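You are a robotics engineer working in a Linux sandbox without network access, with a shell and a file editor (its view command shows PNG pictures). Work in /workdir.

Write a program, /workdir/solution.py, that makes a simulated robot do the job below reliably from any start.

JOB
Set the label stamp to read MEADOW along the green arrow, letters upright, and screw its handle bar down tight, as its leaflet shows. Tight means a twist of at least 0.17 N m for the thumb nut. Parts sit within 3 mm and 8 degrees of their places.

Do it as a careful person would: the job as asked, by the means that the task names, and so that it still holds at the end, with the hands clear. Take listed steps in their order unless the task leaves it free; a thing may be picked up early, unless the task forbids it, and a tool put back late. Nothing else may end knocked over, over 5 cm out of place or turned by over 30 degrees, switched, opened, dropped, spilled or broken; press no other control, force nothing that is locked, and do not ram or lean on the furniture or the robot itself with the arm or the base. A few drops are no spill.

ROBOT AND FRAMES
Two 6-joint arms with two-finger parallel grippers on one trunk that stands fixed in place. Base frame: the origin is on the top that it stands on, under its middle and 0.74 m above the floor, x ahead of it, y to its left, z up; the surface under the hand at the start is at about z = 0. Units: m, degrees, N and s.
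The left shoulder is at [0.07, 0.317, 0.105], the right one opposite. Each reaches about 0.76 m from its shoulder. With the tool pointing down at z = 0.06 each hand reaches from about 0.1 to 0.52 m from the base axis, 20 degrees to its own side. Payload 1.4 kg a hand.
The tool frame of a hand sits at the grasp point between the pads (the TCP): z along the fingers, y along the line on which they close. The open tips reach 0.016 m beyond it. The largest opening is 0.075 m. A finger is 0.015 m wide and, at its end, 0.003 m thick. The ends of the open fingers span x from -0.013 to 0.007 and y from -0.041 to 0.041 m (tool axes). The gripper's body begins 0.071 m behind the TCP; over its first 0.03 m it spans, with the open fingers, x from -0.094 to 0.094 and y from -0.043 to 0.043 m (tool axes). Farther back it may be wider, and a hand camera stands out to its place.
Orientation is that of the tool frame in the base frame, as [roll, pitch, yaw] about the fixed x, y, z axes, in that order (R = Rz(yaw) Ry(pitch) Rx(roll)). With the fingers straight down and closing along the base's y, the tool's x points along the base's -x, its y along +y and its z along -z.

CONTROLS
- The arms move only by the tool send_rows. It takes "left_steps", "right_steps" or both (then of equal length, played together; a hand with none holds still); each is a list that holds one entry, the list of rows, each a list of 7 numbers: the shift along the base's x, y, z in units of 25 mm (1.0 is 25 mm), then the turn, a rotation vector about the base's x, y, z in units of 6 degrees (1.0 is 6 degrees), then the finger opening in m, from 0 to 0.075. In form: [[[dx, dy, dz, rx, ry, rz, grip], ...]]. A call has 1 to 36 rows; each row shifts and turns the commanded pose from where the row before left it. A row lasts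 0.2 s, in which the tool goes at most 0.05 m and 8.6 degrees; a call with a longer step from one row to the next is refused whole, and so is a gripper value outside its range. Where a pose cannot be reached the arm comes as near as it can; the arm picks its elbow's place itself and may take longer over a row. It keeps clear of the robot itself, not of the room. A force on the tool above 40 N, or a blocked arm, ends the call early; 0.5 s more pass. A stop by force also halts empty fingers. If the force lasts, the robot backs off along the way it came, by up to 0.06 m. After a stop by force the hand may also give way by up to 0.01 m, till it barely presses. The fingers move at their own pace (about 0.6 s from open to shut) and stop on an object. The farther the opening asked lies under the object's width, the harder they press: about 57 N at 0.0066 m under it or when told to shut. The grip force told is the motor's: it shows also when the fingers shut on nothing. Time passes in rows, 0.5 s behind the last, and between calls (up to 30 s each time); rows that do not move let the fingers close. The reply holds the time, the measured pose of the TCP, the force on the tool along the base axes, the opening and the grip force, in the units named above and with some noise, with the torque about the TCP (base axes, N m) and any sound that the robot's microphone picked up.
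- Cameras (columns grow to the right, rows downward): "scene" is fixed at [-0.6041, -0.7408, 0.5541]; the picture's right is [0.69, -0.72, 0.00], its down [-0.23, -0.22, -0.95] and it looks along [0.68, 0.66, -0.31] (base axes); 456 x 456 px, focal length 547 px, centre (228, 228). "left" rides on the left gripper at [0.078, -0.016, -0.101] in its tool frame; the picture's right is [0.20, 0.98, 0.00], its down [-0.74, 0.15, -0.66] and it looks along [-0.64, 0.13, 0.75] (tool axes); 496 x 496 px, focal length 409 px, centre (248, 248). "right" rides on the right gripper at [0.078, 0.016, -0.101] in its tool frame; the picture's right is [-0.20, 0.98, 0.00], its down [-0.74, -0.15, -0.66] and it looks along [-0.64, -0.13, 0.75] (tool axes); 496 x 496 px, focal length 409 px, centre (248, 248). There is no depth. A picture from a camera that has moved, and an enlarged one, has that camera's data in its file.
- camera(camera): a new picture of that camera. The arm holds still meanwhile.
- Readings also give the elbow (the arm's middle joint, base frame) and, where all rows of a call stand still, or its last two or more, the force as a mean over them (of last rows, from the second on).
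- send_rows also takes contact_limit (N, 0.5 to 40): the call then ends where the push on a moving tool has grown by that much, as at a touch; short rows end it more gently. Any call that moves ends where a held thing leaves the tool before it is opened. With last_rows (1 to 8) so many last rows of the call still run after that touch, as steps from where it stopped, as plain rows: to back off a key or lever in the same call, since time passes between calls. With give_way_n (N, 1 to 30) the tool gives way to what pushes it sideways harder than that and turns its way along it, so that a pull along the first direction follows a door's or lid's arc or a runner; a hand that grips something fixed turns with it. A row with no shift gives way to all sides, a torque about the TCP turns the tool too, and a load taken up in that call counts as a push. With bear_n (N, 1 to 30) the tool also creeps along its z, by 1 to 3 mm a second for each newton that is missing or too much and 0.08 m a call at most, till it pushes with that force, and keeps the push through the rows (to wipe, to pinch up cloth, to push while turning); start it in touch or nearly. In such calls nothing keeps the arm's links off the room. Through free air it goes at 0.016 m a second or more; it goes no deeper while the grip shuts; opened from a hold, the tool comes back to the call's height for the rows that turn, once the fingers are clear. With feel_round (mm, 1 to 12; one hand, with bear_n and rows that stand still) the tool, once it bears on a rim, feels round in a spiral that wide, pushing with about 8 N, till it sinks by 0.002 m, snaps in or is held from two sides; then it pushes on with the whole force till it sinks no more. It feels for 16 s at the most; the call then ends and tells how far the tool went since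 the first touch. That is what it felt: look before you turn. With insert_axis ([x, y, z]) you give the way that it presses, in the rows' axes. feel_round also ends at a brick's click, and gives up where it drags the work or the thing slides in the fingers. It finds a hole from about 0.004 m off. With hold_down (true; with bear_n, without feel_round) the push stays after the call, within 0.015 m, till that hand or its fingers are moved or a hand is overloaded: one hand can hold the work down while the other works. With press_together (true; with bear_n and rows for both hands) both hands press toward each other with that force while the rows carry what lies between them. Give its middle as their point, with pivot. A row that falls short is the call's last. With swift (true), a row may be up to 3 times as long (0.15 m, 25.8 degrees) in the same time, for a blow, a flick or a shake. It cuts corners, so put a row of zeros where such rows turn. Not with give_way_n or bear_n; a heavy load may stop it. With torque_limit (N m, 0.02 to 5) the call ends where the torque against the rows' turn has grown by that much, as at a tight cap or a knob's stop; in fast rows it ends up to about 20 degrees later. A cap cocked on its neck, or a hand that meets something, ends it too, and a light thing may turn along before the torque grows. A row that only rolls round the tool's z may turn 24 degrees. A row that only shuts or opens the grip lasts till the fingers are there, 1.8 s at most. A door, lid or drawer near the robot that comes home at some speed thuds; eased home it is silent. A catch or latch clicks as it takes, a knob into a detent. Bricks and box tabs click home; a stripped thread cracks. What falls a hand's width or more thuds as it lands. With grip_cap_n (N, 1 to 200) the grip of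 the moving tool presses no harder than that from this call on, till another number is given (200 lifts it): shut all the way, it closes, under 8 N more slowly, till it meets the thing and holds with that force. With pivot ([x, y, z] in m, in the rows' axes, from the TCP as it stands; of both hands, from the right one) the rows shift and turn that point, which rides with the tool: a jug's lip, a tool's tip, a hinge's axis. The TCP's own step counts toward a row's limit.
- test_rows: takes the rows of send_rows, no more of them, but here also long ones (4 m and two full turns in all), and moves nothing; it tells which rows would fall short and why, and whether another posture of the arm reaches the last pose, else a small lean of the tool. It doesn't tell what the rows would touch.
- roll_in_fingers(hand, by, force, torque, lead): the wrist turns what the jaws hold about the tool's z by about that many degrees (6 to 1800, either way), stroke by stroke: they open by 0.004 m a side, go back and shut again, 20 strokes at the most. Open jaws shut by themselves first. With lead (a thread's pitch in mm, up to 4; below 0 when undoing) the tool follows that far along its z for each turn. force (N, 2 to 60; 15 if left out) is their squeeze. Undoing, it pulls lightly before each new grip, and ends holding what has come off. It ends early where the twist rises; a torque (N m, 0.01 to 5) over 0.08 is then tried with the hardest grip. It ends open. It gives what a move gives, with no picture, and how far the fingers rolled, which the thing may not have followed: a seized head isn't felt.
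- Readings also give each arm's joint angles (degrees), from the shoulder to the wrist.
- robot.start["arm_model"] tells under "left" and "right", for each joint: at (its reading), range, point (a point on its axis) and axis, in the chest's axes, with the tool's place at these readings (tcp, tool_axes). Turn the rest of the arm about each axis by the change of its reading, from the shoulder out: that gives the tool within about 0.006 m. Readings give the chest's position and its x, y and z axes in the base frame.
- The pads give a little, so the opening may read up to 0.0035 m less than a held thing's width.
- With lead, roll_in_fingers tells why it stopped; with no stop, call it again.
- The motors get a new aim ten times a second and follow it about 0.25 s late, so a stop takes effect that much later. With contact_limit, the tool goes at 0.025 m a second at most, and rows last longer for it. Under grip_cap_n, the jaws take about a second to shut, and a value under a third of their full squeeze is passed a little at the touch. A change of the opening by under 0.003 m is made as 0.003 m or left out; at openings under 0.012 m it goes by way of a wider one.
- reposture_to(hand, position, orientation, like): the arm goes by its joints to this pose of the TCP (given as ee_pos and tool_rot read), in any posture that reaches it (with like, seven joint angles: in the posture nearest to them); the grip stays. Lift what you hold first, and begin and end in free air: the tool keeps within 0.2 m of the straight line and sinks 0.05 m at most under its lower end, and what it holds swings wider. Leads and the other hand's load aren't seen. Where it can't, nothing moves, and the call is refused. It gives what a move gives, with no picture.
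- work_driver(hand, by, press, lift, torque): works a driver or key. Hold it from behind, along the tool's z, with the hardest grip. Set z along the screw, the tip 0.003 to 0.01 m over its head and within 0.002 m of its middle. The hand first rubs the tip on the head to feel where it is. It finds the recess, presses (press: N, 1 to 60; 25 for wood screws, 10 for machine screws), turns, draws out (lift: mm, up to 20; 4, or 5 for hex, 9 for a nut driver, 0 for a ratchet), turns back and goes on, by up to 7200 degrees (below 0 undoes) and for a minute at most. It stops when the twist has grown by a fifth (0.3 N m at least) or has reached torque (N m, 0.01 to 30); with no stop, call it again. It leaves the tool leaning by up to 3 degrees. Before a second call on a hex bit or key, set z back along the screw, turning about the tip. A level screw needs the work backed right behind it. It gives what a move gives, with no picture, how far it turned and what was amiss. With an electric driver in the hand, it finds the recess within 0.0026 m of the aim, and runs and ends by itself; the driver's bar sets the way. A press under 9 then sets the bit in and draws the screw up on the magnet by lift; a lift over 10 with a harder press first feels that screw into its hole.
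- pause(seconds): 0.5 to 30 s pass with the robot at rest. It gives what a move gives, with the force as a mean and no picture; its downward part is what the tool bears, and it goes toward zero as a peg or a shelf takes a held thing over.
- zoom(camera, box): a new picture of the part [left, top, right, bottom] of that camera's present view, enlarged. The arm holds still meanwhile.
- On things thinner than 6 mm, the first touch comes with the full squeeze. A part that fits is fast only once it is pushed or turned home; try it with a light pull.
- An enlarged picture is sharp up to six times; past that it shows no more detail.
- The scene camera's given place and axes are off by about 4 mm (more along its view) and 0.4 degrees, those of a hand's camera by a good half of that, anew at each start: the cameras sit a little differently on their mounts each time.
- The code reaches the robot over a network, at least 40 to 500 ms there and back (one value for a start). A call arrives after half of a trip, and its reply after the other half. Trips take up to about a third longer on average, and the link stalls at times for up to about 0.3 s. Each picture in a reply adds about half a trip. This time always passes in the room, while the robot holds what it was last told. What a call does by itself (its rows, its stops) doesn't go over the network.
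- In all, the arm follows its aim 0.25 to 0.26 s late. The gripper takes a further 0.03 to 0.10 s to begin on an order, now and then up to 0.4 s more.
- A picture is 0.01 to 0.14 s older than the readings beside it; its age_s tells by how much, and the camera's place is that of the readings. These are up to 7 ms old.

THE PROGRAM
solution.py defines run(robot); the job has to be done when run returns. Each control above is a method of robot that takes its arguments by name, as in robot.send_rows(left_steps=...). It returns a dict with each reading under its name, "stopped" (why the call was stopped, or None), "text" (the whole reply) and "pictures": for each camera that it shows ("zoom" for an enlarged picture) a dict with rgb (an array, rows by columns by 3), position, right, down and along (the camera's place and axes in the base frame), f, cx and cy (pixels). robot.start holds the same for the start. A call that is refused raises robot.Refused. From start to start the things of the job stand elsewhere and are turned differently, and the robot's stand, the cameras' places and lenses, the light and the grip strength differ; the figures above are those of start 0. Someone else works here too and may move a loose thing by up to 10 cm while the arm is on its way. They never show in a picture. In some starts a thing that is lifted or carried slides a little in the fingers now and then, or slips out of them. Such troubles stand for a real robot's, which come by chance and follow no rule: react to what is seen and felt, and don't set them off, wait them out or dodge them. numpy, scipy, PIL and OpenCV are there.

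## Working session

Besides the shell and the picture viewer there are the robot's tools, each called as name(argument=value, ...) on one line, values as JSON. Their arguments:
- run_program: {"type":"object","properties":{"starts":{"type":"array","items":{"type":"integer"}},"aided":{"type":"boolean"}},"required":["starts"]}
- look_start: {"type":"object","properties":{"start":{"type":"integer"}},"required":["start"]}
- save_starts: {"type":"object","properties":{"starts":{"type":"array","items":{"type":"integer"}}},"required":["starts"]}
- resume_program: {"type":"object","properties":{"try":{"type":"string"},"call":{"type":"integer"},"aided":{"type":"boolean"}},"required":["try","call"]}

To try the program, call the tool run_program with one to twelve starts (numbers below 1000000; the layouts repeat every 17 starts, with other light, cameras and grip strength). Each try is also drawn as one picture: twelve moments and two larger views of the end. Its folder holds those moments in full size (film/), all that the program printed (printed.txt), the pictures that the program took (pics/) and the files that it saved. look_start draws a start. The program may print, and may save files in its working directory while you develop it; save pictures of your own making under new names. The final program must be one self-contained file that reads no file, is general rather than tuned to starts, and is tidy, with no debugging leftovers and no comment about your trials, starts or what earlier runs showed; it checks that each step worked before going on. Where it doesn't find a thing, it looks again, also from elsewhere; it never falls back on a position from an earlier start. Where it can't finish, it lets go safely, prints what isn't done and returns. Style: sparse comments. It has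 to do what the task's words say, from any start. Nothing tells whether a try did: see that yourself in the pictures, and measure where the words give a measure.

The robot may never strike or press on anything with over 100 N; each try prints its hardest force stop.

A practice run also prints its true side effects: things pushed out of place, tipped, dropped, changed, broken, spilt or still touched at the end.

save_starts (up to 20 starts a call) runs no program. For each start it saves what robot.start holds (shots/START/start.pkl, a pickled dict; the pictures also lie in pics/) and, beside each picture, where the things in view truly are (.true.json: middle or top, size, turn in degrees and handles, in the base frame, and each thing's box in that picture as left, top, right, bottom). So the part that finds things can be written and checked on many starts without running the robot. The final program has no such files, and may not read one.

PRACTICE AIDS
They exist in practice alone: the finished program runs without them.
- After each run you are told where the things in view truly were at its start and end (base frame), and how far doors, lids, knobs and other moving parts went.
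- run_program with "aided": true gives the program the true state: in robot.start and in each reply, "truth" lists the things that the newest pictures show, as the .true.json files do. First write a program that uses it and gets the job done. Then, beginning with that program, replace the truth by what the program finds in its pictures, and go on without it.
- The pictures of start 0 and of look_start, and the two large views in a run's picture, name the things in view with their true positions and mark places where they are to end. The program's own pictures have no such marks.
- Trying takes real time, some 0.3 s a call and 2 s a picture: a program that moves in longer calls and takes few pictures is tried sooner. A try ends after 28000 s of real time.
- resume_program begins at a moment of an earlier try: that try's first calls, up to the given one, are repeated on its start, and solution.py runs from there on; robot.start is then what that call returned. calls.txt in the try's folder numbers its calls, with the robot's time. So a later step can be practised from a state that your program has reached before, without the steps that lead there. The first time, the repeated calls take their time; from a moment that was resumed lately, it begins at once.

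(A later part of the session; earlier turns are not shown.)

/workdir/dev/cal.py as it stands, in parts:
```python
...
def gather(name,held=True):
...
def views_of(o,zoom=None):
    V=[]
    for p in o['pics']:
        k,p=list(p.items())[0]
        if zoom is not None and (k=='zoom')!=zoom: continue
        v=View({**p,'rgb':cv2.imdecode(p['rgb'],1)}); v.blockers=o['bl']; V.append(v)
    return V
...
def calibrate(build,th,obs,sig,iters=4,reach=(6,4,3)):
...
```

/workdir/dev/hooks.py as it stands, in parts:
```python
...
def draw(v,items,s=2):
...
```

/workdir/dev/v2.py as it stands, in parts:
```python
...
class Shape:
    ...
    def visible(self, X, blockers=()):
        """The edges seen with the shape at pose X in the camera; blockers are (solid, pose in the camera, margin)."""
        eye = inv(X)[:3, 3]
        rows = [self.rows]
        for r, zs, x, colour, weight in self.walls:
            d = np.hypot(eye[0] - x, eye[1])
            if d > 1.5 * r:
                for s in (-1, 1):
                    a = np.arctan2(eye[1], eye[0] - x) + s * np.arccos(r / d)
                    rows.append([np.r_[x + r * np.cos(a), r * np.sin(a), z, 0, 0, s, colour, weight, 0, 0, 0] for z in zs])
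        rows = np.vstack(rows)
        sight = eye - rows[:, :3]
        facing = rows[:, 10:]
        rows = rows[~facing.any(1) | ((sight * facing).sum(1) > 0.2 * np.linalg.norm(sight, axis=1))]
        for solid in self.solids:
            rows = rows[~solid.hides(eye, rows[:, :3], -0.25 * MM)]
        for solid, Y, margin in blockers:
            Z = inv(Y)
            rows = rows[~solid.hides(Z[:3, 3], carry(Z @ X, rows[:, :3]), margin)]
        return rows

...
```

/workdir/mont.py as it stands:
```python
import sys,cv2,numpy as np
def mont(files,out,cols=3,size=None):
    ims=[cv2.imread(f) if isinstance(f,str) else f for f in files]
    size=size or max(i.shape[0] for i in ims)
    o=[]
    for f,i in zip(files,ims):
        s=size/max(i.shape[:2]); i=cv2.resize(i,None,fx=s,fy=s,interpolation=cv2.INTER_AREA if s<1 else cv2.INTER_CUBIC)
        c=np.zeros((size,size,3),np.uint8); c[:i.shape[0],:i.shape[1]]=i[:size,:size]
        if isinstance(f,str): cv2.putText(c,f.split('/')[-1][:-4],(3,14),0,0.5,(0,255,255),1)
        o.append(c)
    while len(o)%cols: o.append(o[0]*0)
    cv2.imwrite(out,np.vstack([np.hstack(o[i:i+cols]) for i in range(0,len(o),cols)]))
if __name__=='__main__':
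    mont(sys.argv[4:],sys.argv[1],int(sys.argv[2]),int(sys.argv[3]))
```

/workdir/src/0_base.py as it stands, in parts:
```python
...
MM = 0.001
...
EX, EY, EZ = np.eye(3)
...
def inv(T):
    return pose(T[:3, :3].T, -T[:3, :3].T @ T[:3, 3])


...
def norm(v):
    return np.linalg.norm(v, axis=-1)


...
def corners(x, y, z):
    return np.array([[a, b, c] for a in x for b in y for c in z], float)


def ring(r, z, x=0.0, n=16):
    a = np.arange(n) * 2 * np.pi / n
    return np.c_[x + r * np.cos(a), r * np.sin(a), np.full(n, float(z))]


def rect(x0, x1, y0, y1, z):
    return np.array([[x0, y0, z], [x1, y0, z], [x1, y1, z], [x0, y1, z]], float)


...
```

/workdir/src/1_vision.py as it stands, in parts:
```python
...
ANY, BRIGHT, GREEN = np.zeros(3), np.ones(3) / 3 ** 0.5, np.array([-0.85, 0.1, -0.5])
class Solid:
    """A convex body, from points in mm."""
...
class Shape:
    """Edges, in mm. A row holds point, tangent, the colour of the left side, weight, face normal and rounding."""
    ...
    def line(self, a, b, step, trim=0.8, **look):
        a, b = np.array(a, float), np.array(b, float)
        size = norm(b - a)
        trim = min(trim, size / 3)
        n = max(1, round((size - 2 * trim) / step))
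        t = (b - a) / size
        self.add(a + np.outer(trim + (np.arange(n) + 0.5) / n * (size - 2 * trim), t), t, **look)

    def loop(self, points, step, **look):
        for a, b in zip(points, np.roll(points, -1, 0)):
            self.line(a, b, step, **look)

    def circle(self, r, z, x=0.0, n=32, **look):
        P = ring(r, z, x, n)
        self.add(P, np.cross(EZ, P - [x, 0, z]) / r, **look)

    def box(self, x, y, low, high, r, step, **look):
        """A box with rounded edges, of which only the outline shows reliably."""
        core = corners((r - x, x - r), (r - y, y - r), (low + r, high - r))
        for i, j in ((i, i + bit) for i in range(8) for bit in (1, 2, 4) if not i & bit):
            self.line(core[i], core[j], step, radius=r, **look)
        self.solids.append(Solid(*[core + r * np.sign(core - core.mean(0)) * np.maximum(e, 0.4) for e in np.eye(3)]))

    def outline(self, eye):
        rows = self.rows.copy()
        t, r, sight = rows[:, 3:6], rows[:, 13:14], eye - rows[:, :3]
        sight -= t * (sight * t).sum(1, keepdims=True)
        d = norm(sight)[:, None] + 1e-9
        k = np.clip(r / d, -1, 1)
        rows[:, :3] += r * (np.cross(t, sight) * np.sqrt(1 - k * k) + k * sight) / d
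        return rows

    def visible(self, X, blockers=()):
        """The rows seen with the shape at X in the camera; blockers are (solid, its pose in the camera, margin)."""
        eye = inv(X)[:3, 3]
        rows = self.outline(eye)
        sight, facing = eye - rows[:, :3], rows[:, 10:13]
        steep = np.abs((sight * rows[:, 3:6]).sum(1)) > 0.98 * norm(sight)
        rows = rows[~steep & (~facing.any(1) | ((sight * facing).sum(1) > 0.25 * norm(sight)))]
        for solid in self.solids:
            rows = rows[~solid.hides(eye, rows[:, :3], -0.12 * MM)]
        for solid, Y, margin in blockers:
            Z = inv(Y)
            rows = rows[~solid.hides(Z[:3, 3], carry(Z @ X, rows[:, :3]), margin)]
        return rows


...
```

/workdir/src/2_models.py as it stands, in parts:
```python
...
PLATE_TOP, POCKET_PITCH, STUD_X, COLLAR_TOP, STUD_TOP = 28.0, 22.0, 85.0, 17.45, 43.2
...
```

View /workdir/p.png

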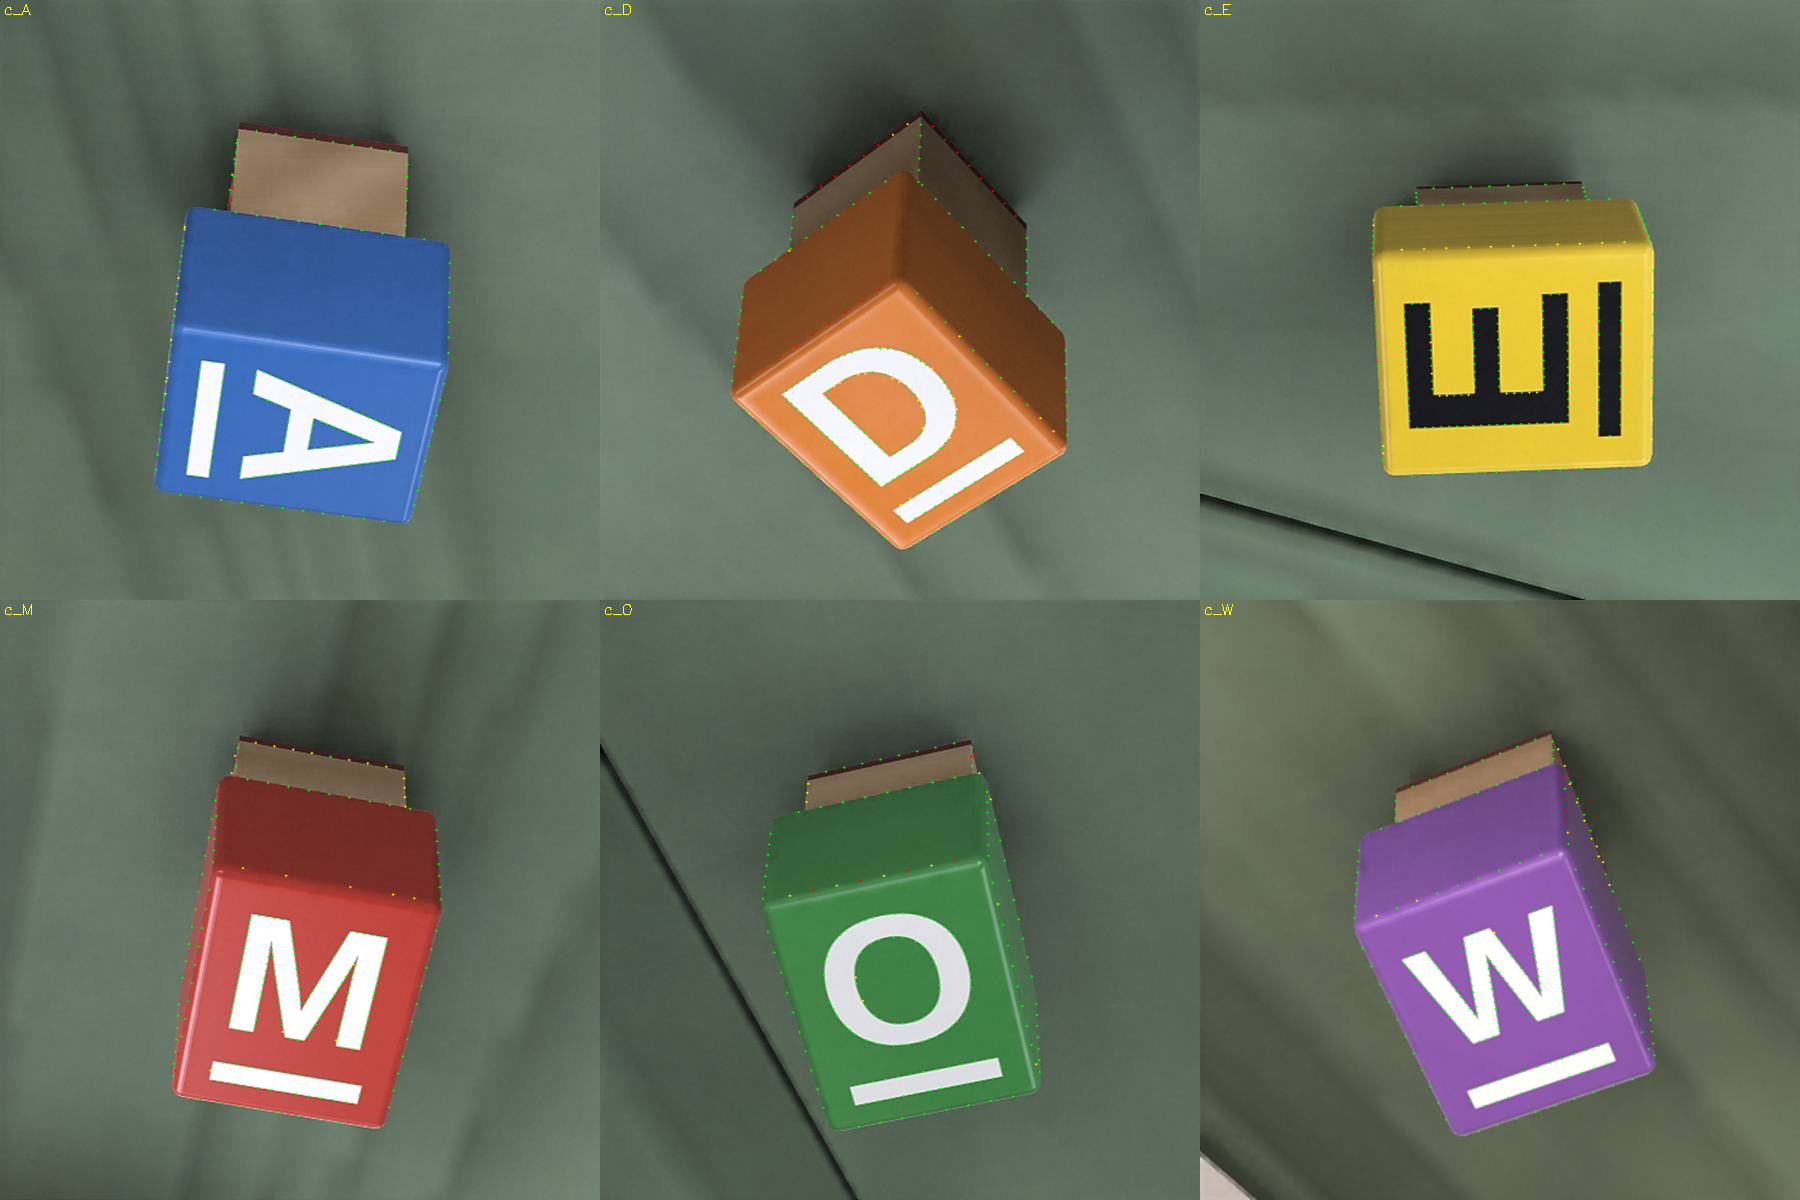

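```bash
cd /workdir && python3 - <<'E'
p='src/1_vision.py'; s=open(p).read()
s=s.replace('''        for i, j in ((i, i + bit) for i in range(8) for bit in (1, 2, 4) if not i & bit):
            self.line(core[i], core[j], step, radius=r, **look)
        self.solids.append(Solid(*[core + r * np.sign(core - core.mean(0)) * np.maximum(e, 0.4) for e in np.eye(3)]))
''','''        out = np.sign(core - core.mean(0))
        for i, j in ((i, i + bit) for i in range(8) for bit in (1, 2, 4) if not i & bit):
            self.line(core[i], core[j], step, radius=r, facing=(out[i] + out[j]) / 8 ** 0.5, **look)
        self.solids.append(Solid(*[core + r * out * np.maximum(e, 0.4) for e in np.eye(3)]))
''')
a=s.index('    def outline('); b=s.index('        for solid in self.solids:\n')
s=s[:a]+'''    def outline(self, eye):
        """The rows moved out to where their rounding is grazed; those that face away get no weight."""
        rows = self.rows.copy()
        t, facing, r, sight = rows[:, 3:6], rows[:, 10:13], rows[:, 13:14], eye - rows[:, :3]
        sight /= norm(sight)[:, None]
        side = np.cross(t, sight)
        steep = norm(side)
        side /= steep[:, None] + 1e-9
        k = np.clip(r / (norm(eye - rows[:, :3]) * steep + 1e-9)[:, None], -1, 1)
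        out = side * np.sqrt(1 - k * k) + k * np.cross(side, t)
        rows[:, :3] += r * out
        shown = np.where(r[:, 0], (np.sign(r) * out * facing).sum(1) > 0.62, (sight * facing).sum(1) > 0.25)
        rows[:, 9] *= (shown | ~facing.any(1)) & (steep > 0.2)
        return rows

    def visible(self, X, blockers=()):
        """The rows seen with the shape at X in the camera; blockers are (solid, its pose in the camera, margin)."""
        eye = inv(X)[:3, 3]
        rows = self.outline(eye)
        rows = rows[rows[:, 9] > 0]
'''+s[b:]
s=s.replace("-0.12 * MM)]","-0.25 * MM)]")
open(p,'w').write(s)
E
cat > cal_frame.py <<'E'
exec(open('dev/cal.py').read())
th=dict(px=100.,py=22.,pitch=22.,ri=8.35,zi=-1.2,ro=9.55,sx=85.,cr=6.95,ct=17.45,sr=2.9,st=43.2,tr=1.85,a0=-17.46,a1=-15.54,ax=55.35,at=63.9,aw=4.15,ay=-16.5,ae=-64.5)
def build(t):
    studs = [Solid(ring(r, 0, x), ring(r, z, x)) for x in (-STUD_X, STUD_X) for r, z in ((6.9, COLLAR_TOP-.3), (2.8, STUD_TOP-1))]
    s = Shape(Solid(corners((-112, 112), (-34, 34), (-PLATE_TOP, -2))), *studs)
    s.loop(rect(-t['px'],t['px'],-t['py'],t['py'],0), 4.01, colour=BRIGHT, facing=EZ)
    for i in range(6):
        x=(i-2.5)*t['pitch']
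        s.loop(rect(x-t['ri'],x+t['ri'],-t['ri'],t['ri'],t['zi']),3.01,trim=2,colour=-BRIGHT,facing=EZ)
        s.loop(rect(x-t['ro'],x+t['ro'],-t['ro'],t['ro'],0),3.01,trim=2,facing=EZ)
    s.loop([(t['ax'],t['ay']-t['aw'],0),(t['at'],t['ay'],0),(t['ax'],t['ay']+t['aw'],0)],1.5,colour=GREEN,facing=EZ)
    s.line((-64,t['a0'],0),(54,t['a0'],0),5,colour=GREEN,facing=EZ); s.line((54,t['a1'],0),(-64,t['a1'],0),5,colour=GREEN,facing=EZ)
    s.line((t['ae'],t['a1'],0),(t['ae'],t['a0'],0),.5,trim=.6,colour=GREEN,facing=EZ)
    for x in (-t['sx'],t['sx']):
        s.line((x,0,0),(x,0,t['ct']),3,radius=t['cr']); s.line((x,0,t['ct']),(x,0,t['st']-1),3,radius=t['sr'])
        s.circle(t['cr'],t['ct'],x,20); s.circle(t['cr'],0,x,20); s.circle(t['tr'],t['st'],x,10)
    return s
obs=[o for o in gather('frame') if '013' in o['run']]
for o in obs: o['V']=views_of(o)
t,sd=calibrate(build,th,obs,{'*':.6,'px':.01,'py':.3,'ae':1.5},6,(4,3))
print(len(obs),{k:(float(round(t[k],2)),float(round(sd[k],2))) for k in t})
S=build(t); k=0
for o in obs[::4]:
    for v in o['V'][1:3]: cv2.imwrite(f'f_{k}.png',draw(v,[(S,o['X'])])); k+=1
E
cat > cal_bar.py <<'E'
exec(open('dev/cal.py').read())
th=dict(lx=100.,ly=15.,t=12.,r=.8,hx=85.,hr=3.8,fr=11.2,kr=14.9,k0=41.,k1=56.,tr=8.,tz=64.,nr=8.)
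def build(t):
    s = Shape(Solid(ring(10.9, 12), ring(7.7, 22)),Solid(ring(9, 34, n=24), ring(14.6, 41, n=24), ring(14.6, 55, n=24), ring(7.5, 63, n=24)))
    s.box(t['lx'],t['ly'],0,t['t'],t['r'],4.01)
    for x in (-t['hx'],t['hx']): s.circle(t['hr'],t['t'],x,16,colour=-BRIGHT,facing=EZ)
    s.circle(t['fr'],t['t'],n=24)
    s.line((0,0,t['k0']+1),(0,0,t['k1']-1),2.01,radius=t['kr'])
    s.circle(t['kr'],t['k0'],n=32,weight=.5)
    s.circle(t['tr'],t['tz'],n=20,weight=.5)
    s.line((0,0,23),(0,0,29),2,radius=t['nr'])
    return s
obs=gather('handle bar'); obs=[o for o in obs if '013' in o['run']]+[o for o in obs if '013' not in o['run']][::3]
for o in obs: o['V']=views_of(o)
t,sd=calibrate(build,th,obs,{'*':1.,'lx':.01,'ly':.3,'k0':2,'tz':2,'tr':2},8,(10,8,6,4,3))
print(len(obs),{k:(float(round(t[k],2)),float(round(sd[k],2))) for k in t})
S=build(t); k=0
for o in obs[:12:3]:
    for v in o['V'][1:3]: cv2.imwrite(f'b_{k}.png',draw(v,[(S,o['X'])])); k+=1
E
rm -f f_?.png b_?.png; (python3 cal_frame.py > a.txt 2>&1 &) ; python3 cal_bar.py > b.txt 2>&1; sleep 10; cat a.txt b.txt; python3 mont.py p.png 3 620 f_[0-5].png;  python3 mont.py p2.png 3 620 b_[0-5].png
```

```text
0 31 share 0.887 med|e| mm 0.107
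1 31 share 0.906 med|e| mm 0.073
2 31 share 0.909 med|e| mm 0.068
3 31 share 0.909 med|e| mm 0.068
4 31 share 0.909 med|e| mm 0.068
5 31 share 0.909 med|e| mm 0.067
31 {'px': (100.0, 0.01), 'py': (22.1, 0.0), 'pitch': (21.99, 0.0), 'ri': (8.27, 0.0), 'zi': (-1.33, 0.01), 'ro': (9.51, 0.0), 'sx': (84.99, 0.01), 'cr': (6.98, 0.0), 'ct': (17.28, 0.01), 'sr': (2.99, 0.01), 'st': (43.26, 0.02), 'tr': (2.01, 0.01), 'a0': (-17.73, 0.01), 'a1': (-15.71, 0.01), 'ax': (56.05, 0.02), 'at': (65.13, 0.05), 'aw': (4.39, 0.02), 'ay': (-16.76, 0.01), 'ae': (-64.84, 0.03)}
0 24 share 0.72 med|e| mm 0.121
1 24 share 0.756 med|e| mm 0.109
2 24 share 0.811 med|e| mm 0.097
3 24 share 0.886 med|e| mm 0.097
4 24 share 0.897 med|e| mm 0.068
5 24 share 0.9 med|e| mm 0.06
6 24 share 0.902 med|e| mm 0.06
7 24 share 0.908 med|e| mm 0.06
24 {'lx': (100.0, 0.01), 'ly': (13.99, 0.01), 't': (11.88, 0.06), 'r': (0.3, 0.06), 'hx': (84.35, 0.03), 'hr': (3.54, 0.01), 'fr': (10.84, 0.01), 'kr': (14.82, 0.01), 'k0': (41.85, 0.08), 'k1': (56.0, 1.0), 'tr': (7.96, 0.01), 'tz': (63.82, 0.08), 'nr': (8.34, 0.03)}
```

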